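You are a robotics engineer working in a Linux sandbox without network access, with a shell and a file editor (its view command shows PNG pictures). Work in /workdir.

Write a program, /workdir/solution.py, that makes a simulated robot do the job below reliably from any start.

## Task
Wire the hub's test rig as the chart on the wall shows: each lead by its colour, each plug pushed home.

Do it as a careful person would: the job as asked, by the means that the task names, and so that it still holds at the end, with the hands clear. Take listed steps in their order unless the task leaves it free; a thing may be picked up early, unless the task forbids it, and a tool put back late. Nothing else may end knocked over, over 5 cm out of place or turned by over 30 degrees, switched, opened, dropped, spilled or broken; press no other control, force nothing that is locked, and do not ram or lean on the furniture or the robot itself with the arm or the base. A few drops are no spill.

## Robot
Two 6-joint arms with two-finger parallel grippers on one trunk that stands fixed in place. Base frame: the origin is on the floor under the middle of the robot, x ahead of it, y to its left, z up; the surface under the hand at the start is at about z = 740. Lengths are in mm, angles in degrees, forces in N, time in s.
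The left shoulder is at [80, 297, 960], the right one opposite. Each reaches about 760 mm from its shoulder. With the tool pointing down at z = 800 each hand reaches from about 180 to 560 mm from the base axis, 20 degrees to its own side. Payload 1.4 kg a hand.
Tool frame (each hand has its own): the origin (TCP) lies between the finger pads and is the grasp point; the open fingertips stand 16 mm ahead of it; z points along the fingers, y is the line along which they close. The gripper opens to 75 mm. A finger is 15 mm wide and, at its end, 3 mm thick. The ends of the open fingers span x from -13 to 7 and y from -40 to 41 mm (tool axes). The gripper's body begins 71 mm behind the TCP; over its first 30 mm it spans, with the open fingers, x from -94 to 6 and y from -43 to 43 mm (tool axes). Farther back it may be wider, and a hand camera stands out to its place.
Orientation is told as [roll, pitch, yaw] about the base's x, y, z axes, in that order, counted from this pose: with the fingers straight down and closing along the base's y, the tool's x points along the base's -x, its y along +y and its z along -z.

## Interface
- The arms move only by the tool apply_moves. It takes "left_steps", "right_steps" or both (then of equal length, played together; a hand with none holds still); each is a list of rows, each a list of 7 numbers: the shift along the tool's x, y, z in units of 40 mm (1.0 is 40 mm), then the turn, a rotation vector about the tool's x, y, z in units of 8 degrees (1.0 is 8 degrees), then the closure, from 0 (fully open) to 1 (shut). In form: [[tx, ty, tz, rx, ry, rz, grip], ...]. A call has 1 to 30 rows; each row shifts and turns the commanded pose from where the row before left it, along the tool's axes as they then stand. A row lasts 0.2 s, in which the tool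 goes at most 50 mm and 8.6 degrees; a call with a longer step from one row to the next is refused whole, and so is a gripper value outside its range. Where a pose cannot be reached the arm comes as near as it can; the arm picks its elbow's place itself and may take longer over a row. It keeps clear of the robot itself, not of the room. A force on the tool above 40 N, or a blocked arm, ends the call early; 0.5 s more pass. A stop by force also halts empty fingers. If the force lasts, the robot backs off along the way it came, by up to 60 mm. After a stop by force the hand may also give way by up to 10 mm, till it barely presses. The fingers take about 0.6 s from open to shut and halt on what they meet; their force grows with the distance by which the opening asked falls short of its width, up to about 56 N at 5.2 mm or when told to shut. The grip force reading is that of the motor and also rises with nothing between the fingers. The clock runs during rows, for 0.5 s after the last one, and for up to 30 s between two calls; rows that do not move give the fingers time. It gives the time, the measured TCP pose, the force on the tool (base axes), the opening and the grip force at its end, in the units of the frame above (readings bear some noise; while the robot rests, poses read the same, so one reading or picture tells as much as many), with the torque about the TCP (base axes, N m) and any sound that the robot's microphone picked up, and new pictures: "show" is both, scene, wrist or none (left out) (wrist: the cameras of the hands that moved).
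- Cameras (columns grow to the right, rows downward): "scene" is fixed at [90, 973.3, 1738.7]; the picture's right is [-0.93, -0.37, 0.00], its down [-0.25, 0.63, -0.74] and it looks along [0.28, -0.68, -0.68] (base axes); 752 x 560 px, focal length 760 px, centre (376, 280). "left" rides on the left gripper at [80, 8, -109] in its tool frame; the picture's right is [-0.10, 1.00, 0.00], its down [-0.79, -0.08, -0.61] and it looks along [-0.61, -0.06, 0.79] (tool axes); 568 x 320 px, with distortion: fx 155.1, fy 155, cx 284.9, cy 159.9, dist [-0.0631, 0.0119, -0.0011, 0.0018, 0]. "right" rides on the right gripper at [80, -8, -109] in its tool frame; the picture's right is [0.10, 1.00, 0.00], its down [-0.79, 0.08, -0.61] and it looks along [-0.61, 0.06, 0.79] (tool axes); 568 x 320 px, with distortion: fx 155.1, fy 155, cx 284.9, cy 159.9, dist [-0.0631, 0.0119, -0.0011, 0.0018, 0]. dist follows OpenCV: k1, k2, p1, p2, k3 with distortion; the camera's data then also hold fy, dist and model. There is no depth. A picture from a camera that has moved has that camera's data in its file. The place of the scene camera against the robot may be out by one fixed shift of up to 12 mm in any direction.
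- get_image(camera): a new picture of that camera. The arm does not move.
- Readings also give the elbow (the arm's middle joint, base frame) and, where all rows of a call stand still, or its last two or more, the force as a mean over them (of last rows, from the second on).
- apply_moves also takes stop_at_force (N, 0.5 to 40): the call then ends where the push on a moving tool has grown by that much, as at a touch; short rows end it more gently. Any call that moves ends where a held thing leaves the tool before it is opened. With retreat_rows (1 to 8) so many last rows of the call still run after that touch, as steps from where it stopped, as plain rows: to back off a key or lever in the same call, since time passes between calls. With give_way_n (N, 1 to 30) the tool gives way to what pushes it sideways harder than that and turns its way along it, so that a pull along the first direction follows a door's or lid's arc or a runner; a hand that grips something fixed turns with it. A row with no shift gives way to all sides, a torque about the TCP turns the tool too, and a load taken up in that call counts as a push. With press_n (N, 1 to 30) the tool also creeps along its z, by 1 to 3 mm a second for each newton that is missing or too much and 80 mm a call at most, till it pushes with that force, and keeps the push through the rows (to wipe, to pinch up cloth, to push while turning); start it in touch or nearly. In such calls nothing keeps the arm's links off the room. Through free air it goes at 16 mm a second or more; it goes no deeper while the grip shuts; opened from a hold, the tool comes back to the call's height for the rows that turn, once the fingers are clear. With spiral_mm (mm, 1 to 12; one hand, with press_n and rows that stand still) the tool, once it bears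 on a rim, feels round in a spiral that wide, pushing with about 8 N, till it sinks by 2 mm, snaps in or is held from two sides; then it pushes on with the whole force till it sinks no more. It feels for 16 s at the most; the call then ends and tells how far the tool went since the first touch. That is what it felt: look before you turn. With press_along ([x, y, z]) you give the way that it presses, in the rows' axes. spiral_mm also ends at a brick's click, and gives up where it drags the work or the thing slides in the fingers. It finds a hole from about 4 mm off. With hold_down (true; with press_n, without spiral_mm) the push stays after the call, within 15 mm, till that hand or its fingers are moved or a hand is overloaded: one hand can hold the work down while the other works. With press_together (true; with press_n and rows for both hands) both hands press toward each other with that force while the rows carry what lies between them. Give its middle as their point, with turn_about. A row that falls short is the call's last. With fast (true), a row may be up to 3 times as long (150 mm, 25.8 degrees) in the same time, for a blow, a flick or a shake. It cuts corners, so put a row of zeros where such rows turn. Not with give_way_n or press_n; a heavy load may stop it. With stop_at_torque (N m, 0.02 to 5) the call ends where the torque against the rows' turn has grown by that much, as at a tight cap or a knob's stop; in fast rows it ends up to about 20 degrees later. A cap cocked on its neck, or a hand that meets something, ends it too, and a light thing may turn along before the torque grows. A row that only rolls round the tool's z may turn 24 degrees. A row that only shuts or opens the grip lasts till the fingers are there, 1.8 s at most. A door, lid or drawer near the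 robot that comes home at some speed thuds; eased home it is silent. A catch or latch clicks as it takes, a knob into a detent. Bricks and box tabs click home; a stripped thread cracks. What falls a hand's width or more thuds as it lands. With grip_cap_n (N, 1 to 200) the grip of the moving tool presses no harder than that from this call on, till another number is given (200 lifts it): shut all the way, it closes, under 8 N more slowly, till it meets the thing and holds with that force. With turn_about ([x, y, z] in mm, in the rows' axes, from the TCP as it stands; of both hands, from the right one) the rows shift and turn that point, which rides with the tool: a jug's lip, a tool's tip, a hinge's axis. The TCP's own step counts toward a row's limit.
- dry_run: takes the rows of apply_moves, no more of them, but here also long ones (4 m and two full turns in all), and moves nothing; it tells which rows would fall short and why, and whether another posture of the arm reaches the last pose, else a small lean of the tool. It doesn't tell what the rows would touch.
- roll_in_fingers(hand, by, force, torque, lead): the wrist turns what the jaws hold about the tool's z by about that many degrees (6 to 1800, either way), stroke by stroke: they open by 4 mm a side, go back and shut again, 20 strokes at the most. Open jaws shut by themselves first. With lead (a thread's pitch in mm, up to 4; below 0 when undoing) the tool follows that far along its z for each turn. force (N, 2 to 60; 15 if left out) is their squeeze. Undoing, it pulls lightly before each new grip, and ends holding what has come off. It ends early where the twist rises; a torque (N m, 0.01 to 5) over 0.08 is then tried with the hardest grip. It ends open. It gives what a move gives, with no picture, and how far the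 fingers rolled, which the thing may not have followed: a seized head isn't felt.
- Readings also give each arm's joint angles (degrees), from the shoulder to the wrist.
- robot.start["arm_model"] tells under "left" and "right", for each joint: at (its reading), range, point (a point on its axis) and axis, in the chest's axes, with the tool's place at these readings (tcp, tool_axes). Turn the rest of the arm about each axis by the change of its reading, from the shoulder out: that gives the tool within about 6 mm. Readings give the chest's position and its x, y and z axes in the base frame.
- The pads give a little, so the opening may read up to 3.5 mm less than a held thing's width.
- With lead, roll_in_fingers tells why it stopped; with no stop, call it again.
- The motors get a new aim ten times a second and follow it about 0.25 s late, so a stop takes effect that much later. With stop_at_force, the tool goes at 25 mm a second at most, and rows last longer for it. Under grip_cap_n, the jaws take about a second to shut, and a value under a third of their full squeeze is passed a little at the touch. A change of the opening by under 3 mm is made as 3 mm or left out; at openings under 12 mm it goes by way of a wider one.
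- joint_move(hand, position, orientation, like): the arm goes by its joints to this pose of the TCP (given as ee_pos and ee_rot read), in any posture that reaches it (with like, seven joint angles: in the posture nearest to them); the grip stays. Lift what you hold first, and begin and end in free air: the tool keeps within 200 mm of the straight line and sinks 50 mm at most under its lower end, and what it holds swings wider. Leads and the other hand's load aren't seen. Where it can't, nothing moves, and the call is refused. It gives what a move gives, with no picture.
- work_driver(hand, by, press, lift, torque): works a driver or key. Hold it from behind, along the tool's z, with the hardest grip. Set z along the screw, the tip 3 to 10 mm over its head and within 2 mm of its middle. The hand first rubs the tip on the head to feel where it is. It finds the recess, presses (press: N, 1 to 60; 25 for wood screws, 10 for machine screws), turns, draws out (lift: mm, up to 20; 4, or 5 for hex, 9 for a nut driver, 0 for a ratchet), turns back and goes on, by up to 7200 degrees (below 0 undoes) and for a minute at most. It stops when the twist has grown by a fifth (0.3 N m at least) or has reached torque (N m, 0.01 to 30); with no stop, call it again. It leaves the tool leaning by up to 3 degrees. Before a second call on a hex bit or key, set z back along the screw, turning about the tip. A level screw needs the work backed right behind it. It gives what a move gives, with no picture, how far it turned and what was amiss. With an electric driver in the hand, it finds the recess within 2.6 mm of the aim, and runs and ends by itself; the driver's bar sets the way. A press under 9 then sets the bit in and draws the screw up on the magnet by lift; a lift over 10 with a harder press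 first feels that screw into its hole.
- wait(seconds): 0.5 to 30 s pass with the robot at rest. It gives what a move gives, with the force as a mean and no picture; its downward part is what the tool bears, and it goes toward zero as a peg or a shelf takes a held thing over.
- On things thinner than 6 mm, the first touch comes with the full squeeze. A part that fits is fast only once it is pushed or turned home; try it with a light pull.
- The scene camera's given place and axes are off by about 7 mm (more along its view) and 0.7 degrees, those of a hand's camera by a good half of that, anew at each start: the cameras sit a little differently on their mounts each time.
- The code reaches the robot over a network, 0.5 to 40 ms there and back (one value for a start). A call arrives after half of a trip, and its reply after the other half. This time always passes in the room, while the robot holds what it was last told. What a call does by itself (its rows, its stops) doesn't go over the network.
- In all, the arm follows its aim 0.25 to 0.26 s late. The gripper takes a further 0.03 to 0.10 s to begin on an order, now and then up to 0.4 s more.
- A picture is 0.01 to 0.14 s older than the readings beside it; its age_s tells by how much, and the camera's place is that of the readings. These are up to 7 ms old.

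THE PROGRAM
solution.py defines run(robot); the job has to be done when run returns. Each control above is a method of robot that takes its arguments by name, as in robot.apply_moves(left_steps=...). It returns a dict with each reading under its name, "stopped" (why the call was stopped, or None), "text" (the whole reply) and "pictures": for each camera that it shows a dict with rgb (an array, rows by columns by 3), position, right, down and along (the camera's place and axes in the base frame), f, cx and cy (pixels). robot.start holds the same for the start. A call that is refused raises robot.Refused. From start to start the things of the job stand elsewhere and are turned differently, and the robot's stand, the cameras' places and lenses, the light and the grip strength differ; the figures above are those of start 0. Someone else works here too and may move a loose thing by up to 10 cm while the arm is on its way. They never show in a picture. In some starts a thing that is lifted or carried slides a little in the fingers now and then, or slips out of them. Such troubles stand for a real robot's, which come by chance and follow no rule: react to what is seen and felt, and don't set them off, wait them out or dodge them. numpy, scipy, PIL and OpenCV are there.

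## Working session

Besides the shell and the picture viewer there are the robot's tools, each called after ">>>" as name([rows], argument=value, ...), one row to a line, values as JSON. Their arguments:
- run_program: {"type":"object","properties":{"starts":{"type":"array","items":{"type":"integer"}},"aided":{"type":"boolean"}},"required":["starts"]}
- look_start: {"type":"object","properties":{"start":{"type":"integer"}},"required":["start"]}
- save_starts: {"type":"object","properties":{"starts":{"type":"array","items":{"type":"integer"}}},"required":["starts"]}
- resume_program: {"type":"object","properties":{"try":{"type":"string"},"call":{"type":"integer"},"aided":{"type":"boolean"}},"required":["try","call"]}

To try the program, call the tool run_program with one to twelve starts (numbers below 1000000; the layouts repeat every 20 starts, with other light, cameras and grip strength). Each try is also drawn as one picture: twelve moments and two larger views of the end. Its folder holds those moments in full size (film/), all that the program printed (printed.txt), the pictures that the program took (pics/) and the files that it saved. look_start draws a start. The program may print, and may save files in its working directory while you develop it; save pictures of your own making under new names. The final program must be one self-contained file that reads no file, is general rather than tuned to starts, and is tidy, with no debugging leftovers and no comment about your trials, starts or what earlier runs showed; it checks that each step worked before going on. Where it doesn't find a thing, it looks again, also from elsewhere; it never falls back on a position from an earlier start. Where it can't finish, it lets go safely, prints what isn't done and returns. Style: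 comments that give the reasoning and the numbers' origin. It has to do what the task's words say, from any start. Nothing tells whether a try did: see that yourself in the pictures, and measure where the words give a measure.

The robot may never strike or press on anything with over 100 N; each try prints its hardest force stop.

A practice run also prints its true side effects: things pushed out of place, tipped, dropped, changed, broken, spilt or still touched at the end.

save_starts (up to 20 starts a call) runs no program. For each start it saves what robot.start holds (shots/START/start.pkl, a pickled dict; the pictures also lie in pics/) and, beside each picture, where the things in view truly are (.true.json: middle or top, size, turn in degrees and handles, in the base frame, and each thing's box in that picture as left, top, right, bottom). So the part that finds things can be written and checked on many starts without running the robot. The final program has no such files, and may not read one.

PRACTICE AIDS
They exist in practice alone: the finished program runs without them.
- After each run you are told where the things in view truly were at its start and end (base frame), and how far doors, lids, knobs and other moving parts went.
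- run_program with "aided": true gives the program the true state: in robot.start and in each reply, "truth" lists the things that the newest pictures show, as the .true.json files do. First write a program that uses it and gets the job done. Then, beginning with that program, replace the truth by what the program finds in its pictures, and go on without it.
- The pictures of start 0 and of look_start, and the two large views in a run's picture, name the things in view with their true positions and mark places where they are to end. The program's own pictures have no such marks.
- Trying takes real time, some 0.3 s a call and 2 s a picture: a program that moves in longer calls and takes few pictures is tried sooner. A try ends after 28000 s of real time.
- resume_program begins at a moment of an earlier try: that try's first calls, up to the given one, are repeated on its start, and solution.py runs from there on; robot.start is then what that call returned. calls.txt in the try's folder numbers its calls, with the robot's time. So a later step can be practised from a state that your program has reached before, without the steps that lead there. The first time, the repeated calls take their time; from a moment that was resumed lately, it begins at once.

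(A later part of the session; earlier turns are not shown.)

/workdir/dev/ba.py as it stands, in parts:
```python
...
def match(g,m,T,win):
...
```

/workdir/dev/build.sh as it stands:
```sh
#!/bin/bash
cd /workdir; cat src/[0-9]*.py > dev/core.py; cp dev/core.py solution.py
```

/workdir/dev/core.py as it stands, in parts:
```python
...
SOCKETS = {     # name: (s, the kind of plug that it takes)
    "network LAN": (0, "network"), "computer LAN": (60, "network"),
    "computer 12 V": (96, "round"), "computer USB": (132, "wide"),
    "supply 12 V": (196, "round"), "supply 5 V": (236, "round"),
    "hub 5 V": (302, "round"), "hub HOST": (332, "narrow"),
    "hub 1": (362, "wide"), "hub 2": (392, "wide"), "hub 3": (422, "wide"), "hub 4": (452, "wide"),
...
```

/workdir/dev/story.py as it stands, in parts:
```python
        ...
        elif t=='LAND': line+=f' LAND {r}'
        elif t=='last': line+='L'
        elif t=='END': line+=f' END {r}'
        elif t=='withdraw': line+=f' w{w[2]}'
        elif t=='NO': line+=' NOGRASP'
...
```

```bash
cd /workdir; python3 - <<'EOF'
p='dev/story.py'
s=open(p).read()
s=s.replace("        elif t=='last': line+='L'\n","        elif t=='last': line+='L'\n        elif t in('WRING','HANGS','CORNERS'): line+=f' {t}{w[2] if len(w)>2 else \"\"}'\n")
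open(p,'w').write(s)
EOF
bash dev/build.sh; cd dev; timeout 550 python3 mock.py 019 8 1 600 2>&1 | tail -5; cat dbg.py; ls ../runs/036_start100 | head; head -c 1500 ../runs/036_start100/calls.txt; ls ../runs/036_start100/pics | head -5; df -h /workdir | tail -1
```

```text
      110    0.458    0.004   29.597    0.269 /workdir/dev/core.py:818(fit_plug)
       26    0.001    0.000   24.248    0.933 /workdir/dev/core.py:1651(identify)
       42    0.002    0.000   24.246    0.577 /workdir/dev/core.py:1498(__init__)


import pickle, numpy as np, time
np.set_printoptions(precision=2,suppress=True,linewidth=200)
R=None; out=None
def fmt(x):
    if isinstance(x,(float,np.floating)): return '%.2f'%x
    if isinstance(x,(list,tuple)): return '('+' '.join(map(fmt,x))+')'
    return str(x)
def log(*a):
    if out: print(R.n,*map(fmt,a),file=out,flush=True)
def odd(r): return [l for l in r['text'].split('\n') if not l.startswith(('left_','right_','chest','time','left j','right j','stops so'))]
def dump(x): pickle.dump(x,R.f); R.f.flush()
def note(a,v,tag):
    dump(dict(n=R.n,tag=tag,side=a.side,T=v.T,tool=v.tool,fixed=v.fixed,marks=getattr(v,'landmarks',0),state=a.state.copy(),gap=v.gap,mount=a.mount(),rig=a.rig_pose(),q=a.angles(),truth=R.truth))
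def truth(word):
    return [(t['name'].split()[1],t['centre'],t['yaw']+90,t.get('tilt')) for t in (R.truth or []) if word in t['name'] and 'plug' in t['name']]
class Recorder:
    def __init__(s,robot):
        s._r=robot; s.start=robot.start; s.Refused=robot.Refused; s.n=0; s.truth=robot.start.get('truth'); s.f=open('notes.pkl','wb')
    def __getattr__(s,name):
        def f(**kw):
            s.n+=1; r=getattr(s._r,name)(**kw)
            if r.get('truth'): s.truth=r['truth']
            if r.get('heard'): log('SOUND',name,repr(r['heard']))
            return r
        return f
def record(robot):
    global R,out
    R=Recorder(robot); out=open('out.txt','w'); return R
def layout(robot):
    key=lambda s: np.r_[s['left_ee_pos'],s['right_ee_pos']]
    d=[np.linalg.norm(key(pickle.load(open(f'/workdir/shots/{k}/start.pkl','rb')))-key(robot.start)) for k in range(20)]
    log('layout',int(np.argmin(d)),min(d)); return int(np.argmin(d))
calls.txt
film
film.png
notes.pkl
out.txt
pics
printed.txt
solution.py
1 4.6 s apply_moves
2 6.3 s apply_moves
3 6.3 s get_image
4 8.3 s apply_moves
5 8.3 s get_image
6 9.8 s apply_moves
7 9.8 s get_image
8 11.4 s apply_moves
9 11.4 s get_image
10 12.9 s apply_moves
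11 12.9 s get_image
12 14.3 s apply_moves
13 14.3 s get_image
14 16.6 s apply_moves
15 16.6 s get_image
16 18.1 s apply_moves
17 18.1 s get_image
18 19.6 s apply_moves
19 19.6 s get_image
20 22.5 s apply_moves
21 22.6 s get_image
22 25.3 s apply_moves
23 27.8 s apply_moves
24 27.8 s get_image
25 29.2 s apply_moves
26 29.2 s get_image
27 30.5 s apply_moves
28 30.5 s get_image
29 31.9 s apply_moves
30 31.9 s get_image
31 33.3 s apply_moves
32 33.4 s get_image
33 35.9 s apply_moves
34 35.9 s get_image
35 37.3 s apply_moves
36 37.4 s get_image
37 38.8 s apply_moves
38 38.8 s get_image
39 44.3 s apply_moves
40 46.8 s apply_moves
41 46.8 s get_image
42 47.9 s apply_moves
43 47.9 s get_image
44 51.0 s apply_moves
45 51.1 s get_image
46 53.5 s apply_moves
47 53.5 s get_image
48 54.8 s apply_moves
49 54.8 s get_image
50 56.8 s apply_moves
51 56.9 s get_image
52 58.5 s apply_moves
53 61.0 s apply_moves
54 61.1 s get_image
55 62.1 s apply_moves
56 62.1 s get_image
57 66.5 s apply_moves
58 66.6 s get_image
59 67.4 s apply_moves
60 67.4 s get_image
61 70.2 s apply_moves
62 70.2 s get_image
63 71.5 s apply_moves
64 71.5 s get_image
65 73.6 s apply_moves
66 73.6 s get_image
67 75.2 s apply_moves
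68 75.2 s get_image
69 76.9 s apply_moves
70 76.9 s get_image
71 77.9 s apply_moves
72 78.7 s apply_move000_left.json
000_left.png
000_right.json
000_right.png
000_scene.json
/dev/vda        252G   12G   70G  15% /
```

>>> run_program(starts=[128,129,130,131,132,133,134,135,136,137,138,139], aided=true)

```text
start 128: the program ran to its end; ended at 1155 s after 1008 calls; force stops 0; side effects: none; picture: runs/037_start128/film.png
truly, at the start (base frame, mm): black test lead middle [357.0, 243.0, 742.0]; black round plug middle [452.0, 262.0, 745.0], turned -90.0 degrees; black round plug middle [449.0, 222.0, 745.0], turned -90.0 degrees; orange test lead middle [258.0, 224.0, 744.0]; orange network plug middle [354.0, 212.0, 748.0], turned -110.0 degrees; orange network plug middle [345.0, 184.0, 746.0], turned -101.0 degrees; grey test lead middle [337.0, 134.0, 742.0]; grey wide plug middle [447.0, 144.0, 744.0], turned -96.0 degrees; grey narrow plug middle [441.0, 104.0, 743.0], turned -96.0 degrees; white test lead middle [347.0, 21.0, 742.0]; white round plug middle [443.0, 28.0, 745.0], turned -98.0 degrees; white round plug middle [438.0, -11.0, 745.0], turned -98.0 degrees; green test lead middle [290.0, -67.0, 742.0]; green wide plug middle [400.0, -57.0, 744.0], turned -95.0 degrees; green narrow plug middle [395.0, -97.0, 743.0], turned -95.0 degrees; red test lead middle [252.0, -211.0, 745.0]
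truly, at the end (base frame, mm): black test lead middle [388.0, 192.0, 769.0]; black round plug middle [478.0, 241.0, 788.0], turned -90.0 degrees; black round plug middle [478.0, 141.0, 788.0], turned -90.0 degrees; orange test lead middle [387.0, 307.0, 770.0]; orange network plug middle [479.0, 337.0, 788.0], turned -90.0 degrees; orange network plug middle [479.0, 277.0, 788.0], turned -90.0 degrees; grey test lead middle [385.0, 104.0, 763.0]; grey wide plug middle [477.0, 205.0, 787.0], turned -90.0 degrees; grey narrow plug middle [476.0, 5.0, 788.0], turned -90.0 degrees; white test lead middle [386.0, 70.0, 770.0]; white round plug middle [478.0, 101.0, 788.0], turned -90.0 degrees; white round plug middle [478.0, 35.0, 788.0], turned -91.0 degrees; green test lead middle [377.0, -124.0, 765.0]; green wide plug middle [478.0, -55.0, 788.0], turned -90.0 degrees; green narrow plug middle [476.0, -196.0, 788.0], turned -90.0 degrees; red test lead middle [394.0, -147.0, 763.0]

start 129: the program ran to its end; ended at 2266 s after 1814 calls; force stops 0; side effects: none; picture: runs/037_start129/film.png
truly, at the start (base frame, mm): black test lead middle [360.0, 204.0, 742.0]; black round plug middle [423.0, 276.0, 745.0], turned -54.0 degrees; black round plug middle [447.0, 243.0, 745.0], turned -54.0 degrees; orange test lead middle [318.0, 98.0, 743.0]; orange network plug middle [399.0, 153.0, 746.0], turned -69.0 degrees; orange network plug middle [414.0, 117.0, 746.0], turned -67.0 degrees; grey test lead middle [344.0, 70.0, 743.0]; grey wide plug middle [455.0, 79.0, 744.0], turned -91.0 degrees; grey narrow plug middle [447.0, 40.0, 743.0], turned -94.0 degrees; white test lead middle [330.0, -46.0, 744.0]; white round plug middle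 [419.0, -8.0, 745.0], turned -75.0 degrees; white round plug middle [425.0, -50.0, 746.0], turned -87.0 degrees; green test lead middle [381.0, -77.0, 742.0]; green wide plug middle [491.0, -95.0, 744.0], turned -110.0 degrees; green narrow plug middle [475.0, -132.0, 743.0], turned -110.0 degrees; red test lead middle [347.0, -205.0, 742.0]
truly, at the end (base frame, mm): black test lead middle [441.0, 137.0, 789.0]; black round plug middle [528.0, 191.0, 788.0], turned -90.0 degrees; black round plug middle [528.0, 92.0, 788.0], turned -91.0 degrees; orange test lead middle [449.0, 218.0, 789.0]; orange network plug middle [529.0, 287.0, 788.0], turned -91.0 degrees; orange network plug middle [530.0, 227.0, 788.0], turned -90.0 degrees; grey test lead middle [503.0, 61.0, 791.0]; grey wide plug middle [527.0, 155.0, 788.0], turned 90.0 degrees; grey narrow plug middle [524.0, -45.0, 788.0], turned 92.0 degrees; white test lead middle [428.0, 35.0, 758.0]; white round plug middle [478.0, -44.0, 747.0], turned -140.0 degrees; white round plug middle [528.0, 52.0, 788.0], turned -92.0 degrees; green test lead middle [426.0, -176.0, 767.0]; green wide plug middle [527.0, -106.0, 789.0], turned -88.0 degrees; green narrow plug middle [526.0, -246.0, 788.0], turned -90.0 degrees; red test lead middle [443.0, -198.0, 767.0]
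Not done: the white lead is not in hub 5 V.

start 130: the program ran to its end; ended at 1040 s after 929 calls; force stops 0; side effects: none; picture: runs/037_start130/film.png
truly, at the start (base frame, mm): black test lead middle [228.0, 408.0, 742.0]; black round plug middle [316.0, 368.0, 745.0], turned -127.0 degrees; black round plug middle [292.0, 336.0, 745.0], turned -127.0 degrees; orange test lead middle [233.0, 243.0, 742.0]; orange network plug middle [324.0, 278.0, 746.0], turned -81.0 degrees; orange network plug middle [330.0, 238.0, 746.0], turned -81.0 degrees; grey test lead middle [266.0, 177.0, 742.0]; grey wide plug middle [375.0, 195.0, 744.0], turned -91.0 degrees; grey narrow plug middle [373.0, 155.0, 743.0], turned -91.0 degrees; white test lead middle [258.0, 85.0, 742.0]; white round plug middle [354.0, 91.0, 745.0], turned -99.0 degrees; white round plug middle [348.0, 52.0, 745.0], turned -99.0 degrees; green test lead middle [249.0, -18.0, 743.0]; green wide plug middle [358.0, -1.0, 744.0], turned -83.0 degrees; green narrow plug middle [356.0, -32.0, 743.0], turned -91.0 degrees; red test lead middle [272.0, -73.0, 742.0]
truly, at the end (base frame, mm): black test lead middle [412.0, 216.0, 775.0]; black round plug middle [478.0, 191.0, 788.0], turned -90.0 degrees; black round plug middle [478.0, 291.0, 788.0], turned -89.0 degrees; orange network plug middle [479.0, 327.0, 788.0], turned -90.0 degrees; grey test lead middle [399.0, 178.0, 764.0]; grey wide plug middle [477.0, 255.0, 788.0], turned -90.0 degrees; grey narrow plug middle [476.0, 55.0, 788.0], turned -90.0 degrees; white test lead middle [390.0, 108.0, 765.0]; white round plug middle [478.0, 151.0, 788.0], turned -90.0 degrees; white round plug middle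 [478.0, 85.0, 788.0], turned -90.0 degrees; green test lead middle [376.0, -76.0, 766.0]; green wide plug middle [478.0, -5.0, 788.0], turned -90.0 degrees; green narrow plug middle [476.0, -146.0, 788.0], turned -90.0 degrees; red test lead middle [394.0, -94.0, 764.0]; red wide plug middle [478.0, 25.0, 788.0], turned -90.0 degrees; red narrow plug middle [476.0, -218.0, 787.0], turned -90.0 degrees

start 131: the program ran to its end; ended at 1446 s after 1230 calls; force stops 1, the hardest at 40 N; side effects: none; picture: runs/037_start131/film.png
truly, at the start (base frame, mm): black test lead middle [293.0, 185.0, 744.0]; black round plug middle [360.0, 253.0, 745.0], turned 141.0 degrees; black round plug middle [367.0, 235.0, 746.0], turned 117.0 degrees; orange test lead middle [271.0, 156.0, 743.0]; orange network plug middle [357.0, 184.0, 746.0], turned -89.0 degrees; orange network plug middle [373.0, 156.0, 746.0], turned -84.0 degrees; grey test lead middle [297.0, 80.0, 742.0]; grey wide plug middle [404.0, 106.0, 744.0], turned -87.0 degrees; grey narrow plug middle [405.0, 66.0, 743.0], turned -87.0 degrees; white test lead middle [322.0, 9.0, 742.0]; white round plug middle [418.0, 9.0, 745.0], turned -102.0 degrees; white round plug middle [409.0, -30.0, 745.0], turned -102.0 degrees; green test lead middle [250.0, -135.0, 743.0]; green wide plug middle [344.0, -77.0, 744.0], turned -69.0 degrees; green narrow plug middle [357.0, -114.0, 743.0], turned -69.0 degrees; red test lead middle [261.0, -150.0, 744.0]
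truly, at the end (base frame, mm): black test lead middle [399.0, 155.0, 798.0]; black round plug middle [478.0, 91.0, 788.0], turned -90.0 degrees; black round plug middle [478.0, 191.0, 788.0], turned -95.0 degrees; orange test lead middle [387.0, 257.0, 768.0]; orange network plug middle [480.0, 287.0, 788.0], turned -90.0 degrees; orange network plug middle [480.0, 227.0, 788.0], turned -90.0 degrees; grey test lead middle [385.0, 56.0, 765.0]; grey wide plug middle [478.0, 155.0, 788.0], turned -90.0 degrees; grey narrow plug middle [476.0, -45.0, 788.0], turned -90.0 degrees; white test lead middle [387.0, 19.0, 769.0]; white round plug middle [478.0, 51.0, 788.0], turned -90.0 degrees; white round plug middle [478.0, -15.0, 788.0], turned -91.0 degrees; green test lead middle [394.0, -186.0, 777.0]; green wide plug middle [477.0, -105.0, 788.0], turned -90.0 degrees; green narrow plug middle [476.0, -246.0, 788.0], turned 90.0 degrees; red test lead middle [393.0, -197.0, 766.0]

start 132: the program ran to its end; ended at 1066 s after 919 calls; force stops 0; side effects: none; picture: runs/037_start132/film.png
truly, at the start (base frame, mm): black test lead middle [393.0, 300.0, 742.0]; black round plug middle [489.0, 300.0, 745.0], turned -102.0 degrees; black round plug middle [480.0, 261.0, 745.0], turned -102.0 degrees; orange test lead middle [344.0, 148.0, 742.0]; orange network plug middle [440.0, 164.0, 746.0], turned -93.0 degrees; orange network plug middle [438.0, 124.0, 746.0], turned -93.0 degrees; grey test lead middle [283.0, -46.0, 742.0]; grey wide plug middle [391.0, -22.0, 744.0], turned -88.0 degrees; grey narrow plug middle [391.0, -62.0, 743.0], turned -88.0 degrees; white test lead middle [383.0, 75.0, 742.0]; white round plug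 middle [476.0, 51.0, 745.0], turned -117.0 degrees; white round plug middle [458.0, 15.0, 745.0], turned -117.0 degrees; green test lead middle [382.0, -127.0, 743.0]; green wide plug middle [487.0, -91.0, 744.0], turned -81.0 degrees; green narrow plug middle [492.0, -131.0, 743.0], turned -84.0 degrees; red test lead middle [311.0, -150.0, 742.0]
truly, at the end (base frame, mm): black test lead middle [454.0, 141.0, 771.0]; black round plug middle [528.0, 91.0, 788.0], turned -90.0 degrees; black round plug middle [528.0, 191.0, 788.0], turned -87.0 degrees; orange test lead middle [437.0, 257.0, 769.0]; orange network plug middle [530.0, 287.0, 788.0], turned -90.0 degrees; orange network plug middle [529.0, 227.0, 788.0], turned -90.0 degrees; grey test lead middle [436.0, 63.0, 763.0]; grey wide plug middle [528.0, 155.0, 788.0], turned -90.0 degrees; grey narrow plug middle [526.0, -45.0, 788.0], turned -90.0 degrees; white test lead middle [437.0, 18.0, 769.0]; white round plug middle [528.0, 51.0, 788.0], turned -90.0 degrees; white round plug middle [528.0, -15.0, 788.0], turned -89.0 degrees; green test lead middle [426.0, -176.0, 766.0]; green wide plug middle [527.0, -105.0, 788.0], turned -90.0 degrees; green narrow plug middle [526.0, -246.0, 788.0], turned -90.0 degrees; red test lead middle [443.0, -199.0, 765.0]

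start 133: the program ran to its end; ended at 876 s after 786 calls; force stops 0; side effects: none; picture: runs/037_start133/film.png
truly, at the start (base frame, mm): black test lead middle [311.0, 242.0, 746.0]; black round plug middle [346.0, 325.0, 745.0], turned 160.0 degrees; black round plug middle [386.0, 300.0, 745.0], turned 125.0 degrees; orange test lead middle [339.0, 246.0, 753.0]; orange network plug middle [432.0, 252.0, 747.0], turned -102.0 degrees; orange network plug middle [432.0, 217.0, 747.0], turned -25.0 degrees; grey test lead middle [313.0, 176.0, 743.0]; grey wide plug middle [420.0, 151.0, 744.0], turned -113.0 degrees; grey narrow plug middle [405.0, 115.0, 743.0], turned -114.0 degrees; white test lead middle [300.0, 22.0, 742.0]; white round plug middle [394.0, 40.0, 745.0], turned -91.0 degrees; white round plug middle [393.0, 0.0, 745.0], turned -91.0 degrees; green test lead middle [381.0, -99.0, 742.0]; green wide plug middle [469.0, -32.0, 744.0], turned -61.0 degrees; green narrow plug middle [486.0, -68.0, 743.0], turned -64.0 degrees; red test lead middle [379.0, -135.0, 743.0]
truly, at the end (base frame, mm): black test lead middle [440.0, 184.0, 781.0]; black round plug middle [528.0, 141.0, 788.0], turned 90.0 degrees; black round plug middle [528.0, 241.0, 788.0], turned 89.0 degrees; orange test lead middle [442.0, 306.0, 773.0]; orange network plug middle [529.0, 337.0, 788.0], turned 90.0 degrees; orange network plug middle [529.0, 277.0, 788.0], turned 89.0 degrees; grey test lead middle [436.0, 114.0, 770.0]; grey wide plug middle [527.0, 205.0, 788.0], turned -90.0 degrees; grey narrow plug middle [526.0, 5.0, 788.0], turned -90.0 degrees; white test lead middle [436.0, 70.0, 773.0]; white round plug middle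 [528.0, 101.0, 788.0], turned -90.0 degrees; white round plug middle [528.0, 35.0, 788.0], turned -90.0 degrees; green test lead middle [426.0, -126.0, 766.0]; green wide plug middle [528.0, -55.0, 788.0], turned -90.0 degrees; green narrow plug middle [526.0, -196.0, 788.0], turned -90.0 degrees; red test lead middle [443.0, -148.0, 764.0]

start 134: the program ran to its end; ended at 1012 s after 888 calls; force stops 0; side effects: none; picture: runs/037_start134/film.png
truly, at the start (base frame, mm): black test lead middle [361.0, 314.0, 742.0]; black round plug middle [455.0, 334.0, 745.0], turned -90.0 degrees; black round plug middle [455.0, 294.0, 745.0], turned -90.0 degrees; orange test lead middle [328.0, 238.0, 742.0]; orange network plug middle [426.0, 229.0, 746.0], turned -107.0 degrees; orange network plug middle [414.0, 191.0, 746.0], turned -107.0 degrees; grey test lead middle [335.0, 166.0, 742.0]; grey wide plug middle [443.0, 141.0, 744.0], turned -114.0 degrees; grey narrow plug middle [426.0, 105.0, 743.0], turned -114.0 degrees; white test lead middle [390.0, 88.0, 742.0]; white round plug middle [487.0, 82.0, 745.0], turned -114.0 degrees; white round plug middle [471.0, 46.0, 745.0], turned -114.0 degrees; green test lead middle [394.0, -64.0, 742.0]; green wide plug middle [502.0, -37.0, 744.0], turned -86.0 degrees; green narrow plug middle [503.0, -77.0, 743.0], turned -86.0 degrees; red test lead middle [327.0, -207.0, 742.0]
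truly, at the end (base frame, mm): black test lead middle [455.0, 166.0, 782.0]; black round plug middle [528.0, 141.0, 788.0], turned -90.0 degrees; black round plug middle [528.0, 241.0, 788.0], turned 93.0 degrees; orange test lead middle [437.0, 307.0, 769.0]; orange network plug middle [529.0, 337.0, 788.0], turned -90.0 degrees; orange network plug middle [529.0, 277.0, 788.0], turned -90.0 degrees; grey test lead middle [435.0, 107.0, 763.0]; grey wide plug middle [528.0, 205.0, 788.0], turned -90.0 degrees; grey narrow plug middle [526.0, 5.0, 788.0], turned -90.0 degrees; white test lead middle [438.0, 56.0, 770.0]; white round plug middle [528.0, 101.0, 788.0], turned -90.0 degrees; white round plug middle [528.0, 35.0, 788.0], turned -90.0 degrees; green test lead middle [426.0, -126.0, 766.0]; green wide plug middle [528.0, -55.0, 788.0], turned -90.0 degrees; green narrow plug middle [526.0, -196.0, 788.0], turned -90.0 degrees; red test lead middle [443.0, -146.0, 763.0]

start 135: the program ran to its end; ended at 1134 s after 993 calls; force stops 0; side effects: none; picture: runs/037_start135/film.png
truly, at the start (base frame, mm): black test lead middle [343.0, 422.0, 742.0]; black round plug middle [430.0, 381.0, 745.0], turned -128.0 degrees; black round plug middle [405.0, 349.0, 745.0], turned -128.0 degrees; orange test lead middle [236.0, 310.0, 742.0]; orange network plug middle [328.0, 276.0, 746.0], turned -122.0 degrees; orange network plug middle [307.0, 243.0, 746.0], turned -122.0 degrees; grey test lead middle [269.0, 197.0, 742.0]; grey wide plug middle [379.0, 206.0, 744.0], turned -96.0 degrees; grey narrow plug middle [373.0, 166.0, 743.0], turned -98.0 degrees; white test lead middle [349.0, 128.0, 742.0]; white round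 plug middle [441.0, 99.0, 745.0], turned -120.0 degrees; white round plug middle [420.0, 65.0, 745.0], turned -120.0 degrees; green test lead middle [267.0, 46.0, 742.0]; green wide plug middle [372.0, 11.0, 744.0], turned -118.0 degrees; green narrow plug middle [352.0, -23.0, 743.0], turned -118.0 degrees; red test lead middle [332.0, -64.0, 742.0]
truly, at the end (base frame, mm): black test lead middle [401.0, 250.0, 774.0]; black round plug middle [478.0, 291.0, 788.0], turned 91.0 degrees; black round plug middle [478.0, 191.0, 788.0], turned 89.0 degrees; orange test lead middle [387.0, 357.0, 769.0]; orange network plug middle [480.0, 327.0, 788.0], turned -90.0 degrees; grey test lead middle [385.0, 156.0, 765.0]; grey wide plug middle [477.0, 255.0, 788.0], turned -90.0 degrees; grey narrow plug middle [476.0, 55.0, 788.0], turned -90.0 degrees; white test lead middle [385.0, 117.0, 789.0]; white round plug middle [478.0, 151.0, 788.0], turned -90.0 degrees; white round plug middle [478.0, 85.0, 788.0], turned -90.0 degrees; green test lead middle [376.0, -76.0, 766.0]; green wide plug middle [477.0, -5.0, 788.0], turned -90.0 degrees; green narrow plug middle [476.0, -146.0, 788.0], turned -90.0 degrees; red test lead middle [393.0, -97.0, 766.0]; red wide plug middle [477.0, 25.0, 788.0], turned -90.0 degrees

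start 136: the program ran to its end; ended at 1026 s after 895 calls; force stops 0; side effects: none; picture: runs/037_start136/film.png
truly, at the start (base frame, mm): black test lead middle [256.0, 178.0, 742.0]; black round plug middle [349.0, 200.0, 745.0], turned -89.0 degrees; black round plug middle [350.0, 160.0, 745.0], turned -89.0 degrees; orange test lead middle [248.0, 51.0, 742.0]; orange network plug middle [345.0, 64.0, 746.0], turned -95.0 degrees; orange network plug middle [342.0, 24.0, 746.0], turned -95.0 degrees; grey test lead middle [316.0, -27.0, 743.0]; grey wide plug middle [413.0, 25.0, 744.0], turned -69.0 degrees; grey narrow plug middle [412.0, 17.0, 752.0], turned -55.0 degrees; white test lead middle [387.0, -49.0, 743.0]; white round plug middle [486.0, -68.0, 745.0], turned -106.0 degrees; white round plug middle [461.0, -100.0, 745.0], turned -111.0 degrees; green test lead middle [301.0, -130.0, 742.0]; green wide plug middle [412.0, -132.0, 744.0], turned -102.0 degrees; green narrow plug middle [402.0, -171.0, 743.0], turned -102.0 degrees; red test lead middle [298.0, -292.0, 742.0]
truly, at the end (base frame, mm): black test lead middle [446.0, 88.0, 779.0]; black round plug middle [528.0, 42.0, 788.0], turned -91.0 degrees; black round plug middle [528.0, 141.0, 788.0], turned -90.0 degrees; orange test lead middle [437.0, 207.0, 769.0]; orange network plug middle [529.0, 237.0, 788.0], turned -90.0 degrees; orange network plug middle [529.0, 177.0, 788.0], turned -90.0 degrees; grey test lead middle [434.0, 5.0, 766.0]; grey wide plug middle [527.0, 105.0, 788.0], turned -90.0 degrees; grey narrow plug middle [526.0, -95.0, 788.0], turned -90.0 degrees; white test lead middle [435.0, -34.0, 777.0]; white round plug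 middle [528.0, 1.0, 788.0], turned -88.0 degrees; white round plug middle [528.0, -65.0, 788.0], turned -88.0 degrees; green test lead middle [426.0, -227.0, 766.0]; green wide plug middle [528.0, -155.0, 788.0], turned -90.0 degrees; green narrow plug middle [526.0, -296.0, 788.0], turned -90.0 degrees; red test lead middle [443.0, -246.0, 766.0]

start 137: the program ran to its end; ended at 1101 s after 995 calls; force stops 0; side effects: none; picture: runs/037_start137/film.png
truly, at the start (base frame, mm): black test lead middle [291.0, 236.0, 742.0]; black round plug middle [385.0, 255.0, 745.0], turned -91.0 degrees; black round plug middle [384.0, 215.0, 745.0], turned -91.0 degrees; orange test lead middle [332.0, 163.0, 742.0]; orange network plug middle [435.0, 179.0, 746.0], turned -88.0 degrees; orange network plug middle [418.0, 131.0, 746.0], turned -92.0 degrees; grey test lead middle [327.0, 98.0, 742.0]; grey wide plug middle [437.0, 94.0, 744.0], turned -101.0 degrees; grey narrow plug middle [428.0, 55.0, 743.0], turned -106.0 degrees; white test lead middle [398.0, 28.0, 742.0]; white round plug middle [490.0, -3.0, 745.0], turned -122.0 degrees; white round plug middle [469.0, -37.0, 745.0], turned -121.0 degrees; green test lead middle [313.0, -117.0, 742.0]; green wide plug middle [419.0, -87.0, 744.0], turned -84.0 degrees; green narrow plug middle [422.0, -127.0, 743.0], turned -84.0 degrees; red test lead middle [405.0, -155.0, 742.0]
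truly, at the end (base frame, mm): black test lead middle [449.0, 151.0, 775.0]; black round plug middle [528.0, 91.0, 788.0], turned -91.0 degrees; black round plug middle [528.0, 191.0, 788.0], turned -91.0 degrees; orange test lead middle [437.0, 257.0, 769.0]; orange network plug middle [529.0, 287.0, 788.0], turned -90.0 degrees; orange network plug middle [529.0, 227.0, 788.0], turned -90.0 degrees; grey test lead middle [435.0, 56.0, 765.0]; grey wide plug middle [527.0, 155.0, 788.0], turned -90.0 degrees; grey narrow plug middle [526.0, -45.0, 788.0], turned -90.0 degrees; white test lead middle [437.0, 20.0, 769.0]; white round plug middle [528.0, 52.0, 788.0], turned -92.0 degrees; white round plug middle [528.0, -15.0, 788.0], turned -90.0 degrees; green test lead middle [427.0, -176.0, 764.0]; green wide plug middle [528.0, -105.0, 788.0], turned -90.0 degrees; green narrow plug middle [526.0, -246.0, 788.0], turned -90.0 degrees; red test lead middle [450.0, -204.0, 766.0]

start 138: the program ran to its end; ended at 993 s after 850 calls; force stops 0; side effects: none; picture: runs/037_start138/film.png
truly, at the start (base frame, mm): black test lead middle [358.0, 403.0, 742.0]; black round plug middle [447.0, 439.0, 745.0], turned -80.0 degrees; black round plug middle [454.0, 400.0, 745.0], turned -80.0 degrees; orange test lead middle [358.0, 266.0, 742.0]; orange network plug middle [437.0, 323.0, 746.0], turned -66.0 degrees; orange network plug middle [453.0, 287.0, 746.0], turned -66.0 degrees; grey test lead middle [288.0, 177.0, 742.0]; grey wide plug middle [389.0, 223.0, 744.0], turned -76.0 degrees; grey narrow plug middle [397.0, 184.0, 743.0], turned -76.0 degrees; white test lead middle [394.0, 102.0, 743.0]; white round plug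 middle [469.0, 162.0, 745.0], turned -63.0 degrees; white round plug middle [488.0, 126.0, 745.0], turned -64.0 degrees; green test lead middle [326.0, 105.0, 746.0]; green wide plug middle [430.0, 68.0, 745.0], turned -117.0 degrees; green narrow plug middle [405.0, 28.0, 743.0], turned -125.0 degrees; red test lead middle [345.0, -105.0, 742.0]
truly, at the end (base frame, mm): black test lead middle [436.0, 291.0, 789.0]; black round plug middle [528.0, 341.0, 788.0], turned -90.0 degrees; black round plug middle [528.0, 241.0, 788.0], turned -90.0 degrees; orange test lead middle [437.0, 407.0, 769.0]; orange network plug middle [530.0, 437.0, 788.0], turned -90.0 degrees; orange network plug middle [530.0, 377.0, 788.0], turned -90.0 degrees; grey test lead middle [435.0, 205.0, 765.0]; grey wide plug middle [528.0, 305.0, 788.0], turned -90.0 degrees; grey narrow plug middle [526.0, 105.0, 788.0], turned -90.0 degrees; white test lead middle [438.0, 168.0, 766.0]; white round plug middle [528.0, 201.0, 788.0], turned -90.0 degrees; white round plug middle [528.0, 135.0, 788.0], turned -90.0 degrees; green test lead middle [426.0, -22.0, 767.0]; green wide plug middle [528.0, 45.0, 788.0], turned -90.0 degrees; green narrow plug middle [526.0, -96.0, 788.0], turned -90.0 degrees; red test lead middle [443.0, -47.0, 767.0]

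start 139: the program ran to its end; ended at 1346 s after 1168 calls; force stops 0; side effects: none; picture: runs/037_start139/film.png
truly, at the start (base frame, mm): black test lead middle [404.0, 271.0, 743.0]; black round plug middle [483.0, 326.0, 745.0], turned -67.0 degrees; black round plug middle [499.0, 289.0, 745.0], turned -66.0 degrees; orange test lead middle [369.0, 249.0, 743.0]; orange network plug middle [465.0, 231.0, 746.0], turned -115.0 degrees; orange network plug middle [449.0, 194.0, 746.0], turned -110.0 degrees; grey test lead middle [279.0, 67.0, 742.0]; grey wide plug middle [370.0, 129.0, 744.0], turned -66.0 degrees; grey narrow plug middle [385.0, 92.0, 743.0], turned -66.0 degrees; white test lead middle [410.0, 90.0, 742.0]; white round plug middle [495.0, 130.0, 745.0], turned -111.0 degrees; white round plug middle [481.0, 93.0, 745.0], turned -111.0 degrees; green test lead middle [304.0, -97.0, 742.0]; green wide plug middle [392.0, -31.0, 744.0], turned -63.0 degrees; green narrow plug middle [409.0, -67.0, 743.0], turned -64.0 degrees; red test lead middle [373.0, -80.0, 744.0]
truly, at the end (base frame, mm): black test lead middle [440.0, 190.0, 768.0]; black round plug middle [528.0, 241.0, 788.0], turned -90.0 degrees; black round plug middle [528.0, 141.0, 788.0], turned -90.0 degrees; orange test lead middle [438.0, 309.0, 765.0]; orange network plug middle [529.0, 337.0, 788.0], turned -90.0 degrees; orange network plug middle [530.0, 277.0, 788.0], turned -90.0 degrees; grey test lead middle [435.0, 105.0, 767.0]; grey wide plug middle [527.0, 205.0, 788.0], turned -90.0 degrees; grey narrow plug middle [526.0, 5.0, 788.0], turned -90.0 degrees; white test lead middle [473.0, 109.0, 775.0]; white round plug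 middle [528.0, 35.0, 788.0], turned 90.0 degrees; white round plug middle [528.0, 101.0, 788.0], turned 90.0 degrees; green test lead middle [427.0, -130.0, 766.0]; green wide plug middle [528.0, -55.0, 788.0], turned -90.0 degrees; green narrow plug middle [526.0, -196.0, 788.0], turned -90.0 degrees; red test lead middle [443.0, -142.0, 764.0]
```

```bash
cd /workdir/dev; python3 story.py 037 129
```

```text
== 129
42 hub4/ (-95,-542,12) ROOM:red24 R[-13/25] c1.1 g14.8 >(-127,-556,12)
59 tA/ (-52,-424,-20) ROOM:red26 R[-13/25] c1.0 g14.8 >(-50,-303,-19)
76 tA/ (-52,-424,-20) ROOM:red50 R[-13/25] c1.0 g11.2 >(-57,-361,-20)
91 hub1/ (-72,-470,1) R g14.8 tpP! DONE@118
117 tC (-71,-515,-38) R g11.2 tpP! DONE@143
138 tA/ (-57,-360,-19) R g11.2 tpP! DONE@170
159 hub2 (-59,-278,31) R g14.8 tpP! DONE@197
183 hub4/ (-124,-555,11) R g14.8 tp tpP! DONE@230
213 tB (-89,-588,-42) R g11.2 tpP! DONE@256
235 hub3/ (-136,-629,15) R g14.8 tpP! DONE@284
258 tD (-134,-666,-73) R g11.2 t tpP! DONE@319
290 netLAN/ (-131,-130,22) L g13.0 tpP! DONE@350
313 pcLAN (-93,-175,-58) L c0.6 g13.3 t tpP! DONE@388
354 hub5V/ (-98,-332,-11)
359 hubHOST/ (-116,-225,-77) R[-188/40r] c5.3 g2.2 >(-131,-211,-77)^
378 hubHOST/ (-114,-207,-70) R[-13/-5] c1.0 g11.5 >(-110,-277,-20)
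394 hubHOST/ (-123,-273,-67) R[-13/10] c1.0 g11.5 >(-80,-308,-20)
413 hubHOST/ (-95,-313,-68) R[-13/25] c0.9 g11.2 >(-80,-272,-20)
432 hubHOST/ (-93,-277,-57)
434 LIFT (-140 -5 False 1.00 [-162.44 -156.14  -57.48]) (27 16) g1.4 LAND ([ -80.   -320.    -70.61] [-113.88 -193.     96.87]) [-119.68 -187.44  -32.  ] <454 reach>
464 hubHOST/ (-96,-206,-112) R[-13/25r] c0.9~ g11.2 >(-80,-241,-20)
481 hubHOST/ (-90,-232,-77) R[-44/25r] c1.3~ g4.0 >(-65,-304,-20)
496 hubHOST/ (-77,-286,-90) R[-13/25r] c1.1~ g6.1 >(-185,-404,-20)
512 hubHOST/ (-194,-416,-55) R g11.2 t tp tp tp tp tp tp FAIL(g11.2) w6 >(-95,-368,0)^
597 hubHOST/ (-97,-376,-28)
601 LIFT (-56 10 True 1.84 [-135.98 -200.47 -168.08]) (6 5) g0.0 LAND ([ -24.51 -261.2    21.3 ] [-210.   -224.   -119.15]) [-184.07 -177.52  -30.57]
638 hubHOST (-97,-376,-27) R g11.2 tpP! DONE@846
682 pcUSB (-136,-270,-71) L g0.0
694 pcUSB (-142,-240,-86) L g1.4
704 pcUSB (-137,-258,-76) L g0.0h3
722 pcUSB (-111,-81,57) L~ g7.2h3 WRING4 >(-80,-132,20)^
745 pcUSB (-83,-134,26) L g7.6
761 sup5V/ (-140,-330,172) L[-13/25r] c1.1~ <769  the held thing left t> g0.0h4
790 hub5V (-96,-328,-13) L[-56/10] c1.2 g1.8 >(-95,-374,-13)
805 sup5V/ (-100,-338,8) L g8.3 tpP! DONE@1062
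830 hub5V (-122,-356,-94) L~ g8.6h4 >(-80,-338,-20)
847 hub5V (-90,-348,-66) L g8.6 tpP! DONE@1116
877 sup12V/ (-75,-22,36)
879 LIFT (-188 10 False 0.58 [-213.95 -127.35  -38.54]) (27 27) g2.2 LAND ([-130.   -138.     36.46] [-244.41  -75.02   85.83]) [-268.1  -244.72  -26.31]
906 pc12V/ (-185,-224,-6)
908 LIFT (-104 10 False 1.10 [-230.18 -298.76    0.41]) (11 13) g1.4 LAND ([-157.77 -102.37  -27.4 ] [-130.  -138.    27.4]) [-229.56 -154.9   -30.57]
929 sup12V/ (-123,-157,38) L g8.3 tpP! DONE@1218
957 pc12V (-157,-81,87) L[-56/10r] c1.2 g1.8 >(-125,-120,55)
976 pc12V (-129,-113,70) L g8.6 tpP! DONE@1273
1022 pcUSB (-77,-119,32) L c2.2 g7.6
1034 pcUSB (-78,-118,37) L c3.3 g7.6
1046 pcUSB (-82,-117,44) L[-104/10r] c1.4~ g1.8 >(-99,-203,47)^
1065 pcUSB (-96,-180,38) L c0.5 g7.6
1079 pcUSB (-96,-179,42) L c1.6~ g7.6
1095 pcUSB (-99,-172,44) L[-44/10] c1.6~ g0.0h2 >(-140,-201,48)
1121 PULL hubHOSTTrue11.20 w6 [1123 apply_moves 'pop'] w11 tpP! DONE@1462
1151 pcUSB (-183,-207,-122) L[-13/25r] c1.0 g15.1 >(-185,-113,-85)
1164 pcUSB (-195,-110,-123) L[-13/25r] c1.2~ g14.8 >(-200,-84,-85)
1181 pcUSB (-202,-92,-116) L[-13/25r] c1.0~ g14.8 >(-155,-96,-85)
1196 pcUSB (-169,-91,-121) L[-13/25r] c1.1 g14.8 >(-140,-36,-85)^
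1209 pcUSB (-132,-60,-118) L[-44/10r] c1.3 g0.0h2 >(-137,-40,-118)^
1224 pcUSB (-140,-66,-118) L[-13/25r] c1.5 g15.1 >(-80,-36,-85)^
1252 PULL hubHOSTTrue11.20 w6 [1254 apply_moves 'pop'] w11 tpP! DONE@1648
1288 pcUSB (-149,-274,157) L[-56/10r] c2.8~ g0.0 >(-133,-308,156)^
1323 pcUSB (-176,-178,-119) L[-13/25r] c2.9 g1.4
1357 pcUSB (-136,-124,59) L[-92/10r] c1.4~ g1.8 >(-171,-196,66)
1376 pcUSB (-120,-164,20) L[-56/10] c1.2~ g1.4 >(-163,-189,23)
1395 pcUSB (-162,-186,23) L~ g7.6
1407 pcUSB (-167,-177,34) L c1.3~ g7.6
1423 pcUSB (-172,-168,39) L[-56/10r] c1.2 g1.1 >(-125,-72,20)^
1438 pcUSB (-132,-69,30) L~ g7.9
1463 PULL hubHOSTTrue11.50 w6 [1465 apply_moves 'pop'] w11 tpP! DONE@1925
1490 pcUSB (-177,-199,-88) L[-44/10r] c2.3 g1.4 >(-175,-109,-88)^
1507 pcUSB (-188,-109,-118) L[-13/25r] c1.0 g14.8 >(-200,-132,-85)
1524 pcUSB (-202,-134,-98) L g14.8 tpP! DONE@2004......... HANGShub w6 [1718 apply_moves 'pop'] w11 >(-80,-338,0)^ | 1721 AGAIN hub5VMISSED9.00 ...... END 15 2262.10
```

View /workdir/runs/037_start129/film.png

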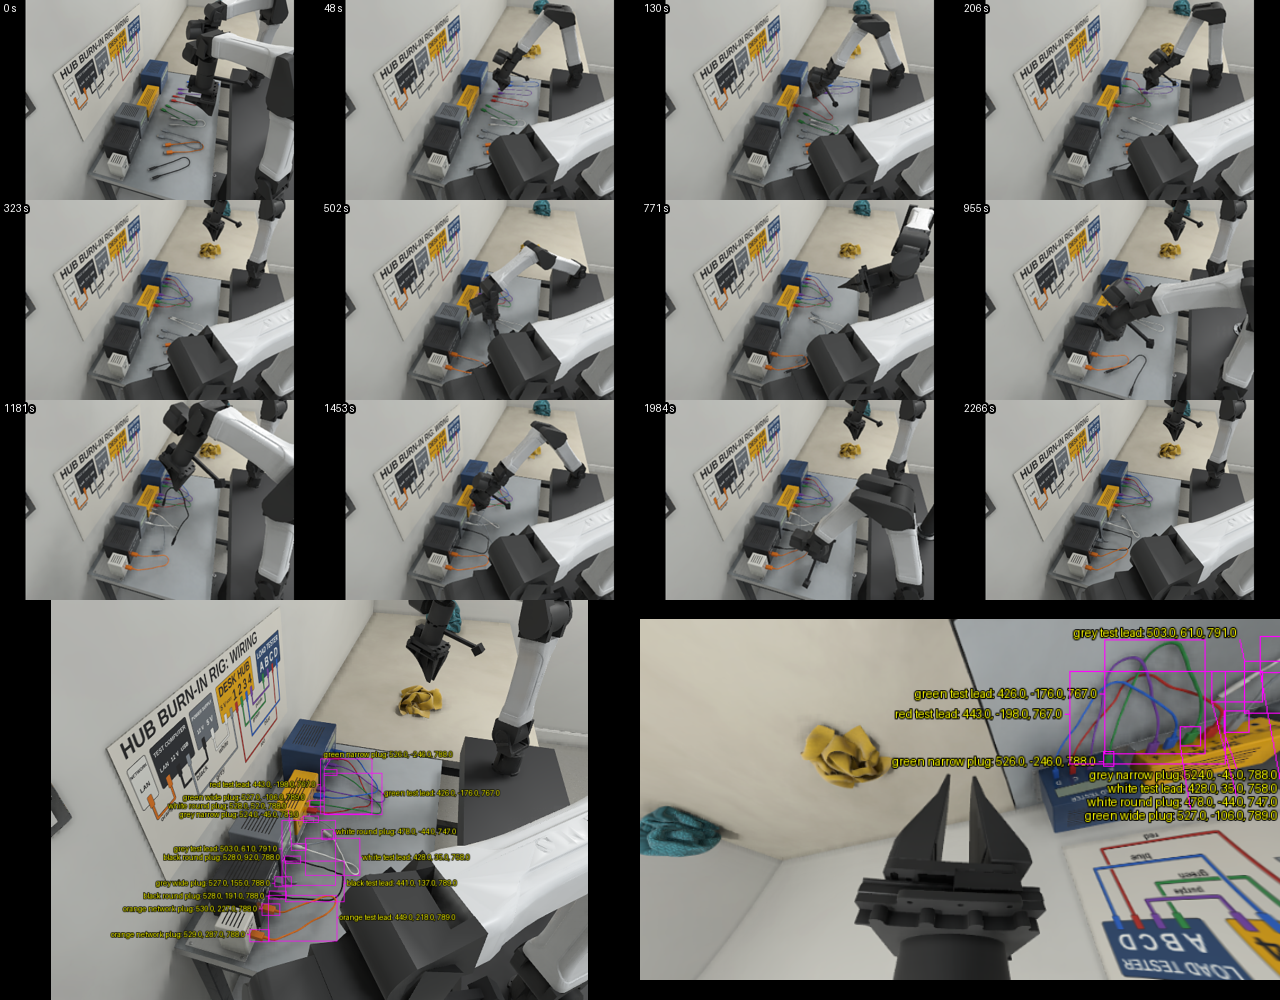

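```bash
cd /workdir/dev; python3 story.py 037 131 139 | cut -c1-200
```

```text
== 131
42 hub4/ (-52,-551,2) ROOM:red11 R[-13/25] c1.0 g11.0 >(-50,-647,2)
57 hub4/ (-52,-551,3) ROOM:red42 R[-13/25] c1.0 g14.6 >(-50,-614,3)
72 tC/ (-125,-496,-16) R[-13/25] c1.1 g11.0 >(-65,-566,-16)
93 hub1/ (-80,-460,-13) R g14.6 tpP! DONE@115
115 tC (-69,-568,-46) R g11.0 tpP! DONE@141
141 tA/ (-148,-503,-110)
143 LIFT (-152 10 False 0.71 [-149.57 -548.28   74.95]) (13 27) g1.7 LAND ([-169.33 -438.74 -110.3 ] [-160.   -334.5    92.95]) [-171.35 -487.07  -30.57]
166 hub2/ (-186,-520,-85) R[-13/25r] c1.0 g14.6 >(-80,-510,-55)^
181 hub2/ (-78,-512,-44) R g16.4
193 hub2/ (-80,-513,-46) R[-44/10] c1.3 g3.6 >(-170,-511,-46)^
208 hub2/ (-170,-511,-48) R[-13/10] c1.2 g16.1
218 hub2/ (-171,-512,-50) R[-44/10] c1.5 g3.8 >(-65,-478,-20)^
241 hub2 (-67,-478,-16) R g16.0
261 tA/ (-201,-460,-168) R[-13/-5r] c1.2 g6.0 >(-170,-446,-20)
279 hub2/ (-85,-456,18) R[-92/-5] c1.5 g2.2 >(-105,-461,18)
298 tA/ (-190,-431,109)
302 LIFT (-68 10 False 1.69 [-168.84 -487.2   -18.98]) (5 27) g0.0 LAND ([-188.18 -467.43   87.58] [-140.   -574.5   -43.85]) [-188.2  -528.54  -26.31]
329 tA/ (-166,-501,-47) R[-13/25] c1.0~ g7.4 >(-155,-431,-20)
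348 tA/ (-250,-504,165) R[-56/-5r] c1.4 g0.0 >(-125,-569,55)
369 tA/ (-193,-577,148) R[-44/10r] c1.5 g2.8 >(-95,-581,55)
390 tA/ (-127,-624,72) R c0.7~ g11.0 tp tp <428  the force on the tool>P FAIL(g11.0) w6 >(-65,-605,0)^
438 tA/ (-75,-595,32)
440 LIFT (-152 10 False 0.71 [-180.88 -483.32   38.73]) (5 27) g1.4 LAND ([-108.25 -548.99   31.64] [ -90.   -350.5    35.73]) [-212.78 -436.11  -26.31]
467 tA/ (-120,-454,93) R c1.9 g11.0 tpP! DONE@637
496 hub4/ (-43,-654,-20) R[-44/25] c1.4 g0.0 >(-80,-608,-20)
511 hub4/ (-79,-605,-14) R g14.6 tpP! DONE@682
537 tB (-89,-645,-57) R g11.0 tp tpP! DONE@716
568 hub3/ (-74,-675,-10) R g14.6 tpP! DONE@742
589 tD (-100,-683,-72) R g11.0 tp tpP! DONE@777
626 netLAN/ (-123,-103,2) L[-13/25] c1.0 g13.0 >(-65,-9,2)
639 netLAN/ (-64,-8,7) L g12.7 tpP! DONE@825
661 pcLAN (-101,-142,-49) L g12.7 tpP! DONE@852
687 sup5V/ (-60,-281,-13) ROOM:grey13 L[-13/25] c0.9 g8.2 >(-78,-369,-13)
700 sup5V/ (-60,-280,-2) ROOM:grey50 L[-13/25] c1.0 g8.2 >(-57,-343,-2)
722 hubHOST/ (-72,-219,4) R g11.0h2 t tp tpP! DONE@940
770 pcUSB (-74,-175,44) L g14.6 tpP! DONE@970
795 sup5V/ (-60,-346,-16) L c0.6 g8.3 tpP! DONE@996
819 hub5V (-79,-374,-53) L g8.3 tpP! DONE@1020
852 pc12V (-111,-32,18)
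856 LIFT (-92 -5 False 1.61 [-199.6   -54.95    0.09]) (27) g1.1 LAND ([-110. -138.    0.]) [-200.01 -133.14  -32.  ]
887 sup12V (-101,-149,-32) L c0.7 g8.5 tpP! DONE@1102
912 pc12V (-113,-152,57) L g8.5 tpP! DONE@1129
953 hub2 (-68,-386,56) R[-92/10] c2.2~ g1.1 >(-130,-381,54)^
974 hub2 (-172,-348,98) R g14.6 tpP! DONE@1202................ END 16 1443.40
== 139
42 hub4/ (-40,-543,-30) ROOM:red27 R[-13/25] c0.9 g11.1 >(-57,-661,-31)
59 hub4/ (-37,-540,-10) ROOM:red64 R c1.3 g14.7 >(-50,-624,-10)
72 tC/ (-50,-445,-2) R g11.1 t tpP! DONE@104
98 hub1 (-45,-401,21) R g14.7 tpP! DONE@129
121 tA/ (-114,-428,23)
123 LIFT (-116 10 False 1.04 [-223.54 -465.25   16.69]) (21 20) g2.1 LAND ([-120.   -398.5    -2.54] [-112.24 -328.06    2.54]) [-237.8  -384.82  -30.57]
148 tA/ (-170,-465,-26) R g11.1 tpP! DONE@197
172 hub2 (-133,-347,62) R g14.7 tpP! DONE@223
193 hub4/ (-51,-625,-11) R g14.7 tpP! DONE@249
214 tB (-64,-658,-51) R g11.1 tpP! DONE@276
238 hub3/ (-75,-683,9) R c0.7 g14.7 t tpP! DONE@312
270 tD (-88,-691,-69) R g11.1 tp tpP! DONE@346
305 netLAN/ (-66,-110,-24) L g12.8 tp tpP! DONE@387
336 pcLAN (-80,-148,-49) L g12.8 tpP! DONE@416
362 hub5V/ (-48,-249,-21) ROOM:grey80 L c1.0 g8.4 >(-64,-100,-20)
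379 hub5V/ (-48,-254,-61) ROOM:grey89 L c1.0 g8.4 >(-92,-142,-35)
402 hubHOST/ (-157,-195,49) L~ g0.0h4
426 hubHOST/ (-158,-176,52) L c1.2~ g11.1h3 >(-80,-246,20)
451 hubHOST (-77,-245,21) L c0.9~ g11.1 t tp tp tpP! DONE@590
510 pcUSB (-175,-153,82)
514 hub5V/ (-38,-220,57) ROOM:grey72 L[-13/25] c2.7 g8.6 >(-50,-74,35)^
537 hub5V/ (-9,-228,24) ROOM:grey94 L[-44/40] c3.1 g0.8 >(-85,-334,24)^
556 pcUSB (-175,-151,82) L[-13/25] c0.9 g14.9 >(-95,-108,20)
569 pcUSB (-101,-99,58) L g14.7 tpP! DONE@695
600 hub5V/ (-111,-329,-55)
604 LIFT (-13.20 25 False 2.30 [-118.39 -317.94  -54.84]) (8 10) HIGH L c1.4 g0.0
624 hub5V/ (-127,-335,-47)
626 LIFT (-164 10 False 0.70 [-185.81 -255.38   61.59]) (27 27) g1.9 LAND ([-150.99 -321.18  -30.69] [-140.   -157.     -2.71]) [-230.1  -260.71  -26.31]
647 hub5V/ (-130,-308,-55)
649 LIFT (-188 10 True 0.57 [-225.2  -304.2    90.65]) (5 27) g1.7 LAND ([ -92.59 -342.21    3.73] [-180.   -333.     -3.73]) [-148.32 -420.29  -30.57] [660 apply_moves 'thud'] <660  the held thing le
687 sup5V (-163,-261,-65) L[-56/10] c1.4 g2.1 >(-188,-218,-65)
710 hub5V/ (-235,-258,-41) L[-13/10] c1.2 g8.6 >(-155,-302,-20)
723 hub5V/ (-158,-292,14) L g8.4 tpP! DONE@881
750 sup5V (-163,-172,72) L[-13/25] c1.2 g8.4 >(-80,-224,20)^
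763 sup5V (-82,-223,20) L g8.4 t FAIL(g8.4) w6 >(-80,-332,0)^
790 sup5V (-73,-331,-8) L g8.6 tpP! DONE@955
826 pc12V (-40,-47,-6)
828 LIFT (-188 10 False 0.67 [-210.25  -14.2   -93.36]) (27) g1.5 LAND ([-110. -138.    0.]) [-283.19 -121.8   -30.57]
851 sup12V/ (-115,-161,-10) L g8.4 tpP! DONE@1029
875 pc12V (-128,-79,50) L g8.6 tpP! DONE@1055........ | 1023 AGAIN hubHOSTFalse1.70 ........ END 16 1343.20
```

```bash
cd /workdir/dev; cat > gaps.py <<'EOF'
import glob,re,collections,sys
sys.path.insert(0,'.')
from core import SOCKETS
C=collections.defaultdict(collections.Counter)
for f in sorted(glob.glob('/workdir/runs/0[23]*_start*/out.txt')):
    kind=None; body=False
    for l in open(f):
        w=l.split()
        if len(w)<3: continue
        if w[1]=='SIGHT':
            m=re.match(r'\d+ SIGHT (.*?) \(\(',l); kind=SOCKETS.get(m[1],(0,None))[1] if m else None
        elif w[1]=='GRASP': body='(-13.20' in l
        elif w[1] in('LIFT','PULL','AGAIN','INSPECT'): body=False
        elif w[1]=='shut' and body and w[2]=='True': C[kind][round(float(w[3]),1)]+=1; body=False
for k,c in C.items(): print(k,sorted(c.items()))
EOF
python3 gaps.py
```

```text
wide [(0.0, 8), (1.2, 1), (1.4, 2), (1.6, 1), (1.7, 1), (2.0, 3), (5.1, 1), (5.9, 1), (6.1, 1), (7.2, 3), (7.4, 2), (7.6, 7), (7.8, 1), (7.9, 1), (10.9, 1), (11.0, 5), (11.1, 5), (11.2, 7), (11.3, 4), (14.1, 1), (14.6, 45), (14.7, 98), (14.8, 202), (14.9, 50), (15.0, 19), (15.1, 2), (15.2, 1), (15.4, 1), (15.5, 4), (15.6, 1), (16.0, 3), (16.1, 1), (16.2, 3), (16.3, 1), (16.4, 1), (16.6, 1), (16.7, 4)]
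narrow [(0.0, 10), (0.4, 1), (1.3, 1), (2.0, 2), (4.2, 2), (5.6, 1), (5.7, 13), (5.8, 7), (5.9, 24), (6.0, 3), (6.1, 19), (6.2, 6), (6.6, 1), (7.4, 1), (10.9, 13), (11.0, 58), (11.1, 83), (11.2, 210), (11.3, 53), (11.4, 5), (11.5, 3), (11.7, 1), (11.9, 1), (12.1, 1), (12.2, 1), (12.4, 3), (12.6, 2), (12.7, 3), (12.8, 2), (14.7, 5), (14.8, 9), (14.9, 4)]
round [(0.0, 7), (1.9, 1), (2.2, 1), (2.4, 1), (4.0, 1), (8.0, 2), (8.1, 9), (8.2, 40), (8.3, 57), (8.4, 118), (8.5, 69), (8.6, 148), (8.7, 41), (8.8, 9), (8.9, 1), (11.2, 1), (15.2, 1), (17.9, 3), (18.0, 1), (18.1, 1)]
network [(0.6, 1), (2.9, 1), (10.9, 1), (11.0, 4), (11.1, 1), (12.5, 2), (12.6, 10), (12.7, 36), (12.8, 44), (12.9, 43), (13.0, 24), (13.1, 1), (13.2, 5), (13.3, 1), (13.8, 1), (13.9, 1), (17.8, 1), (18.3, 1)]
```

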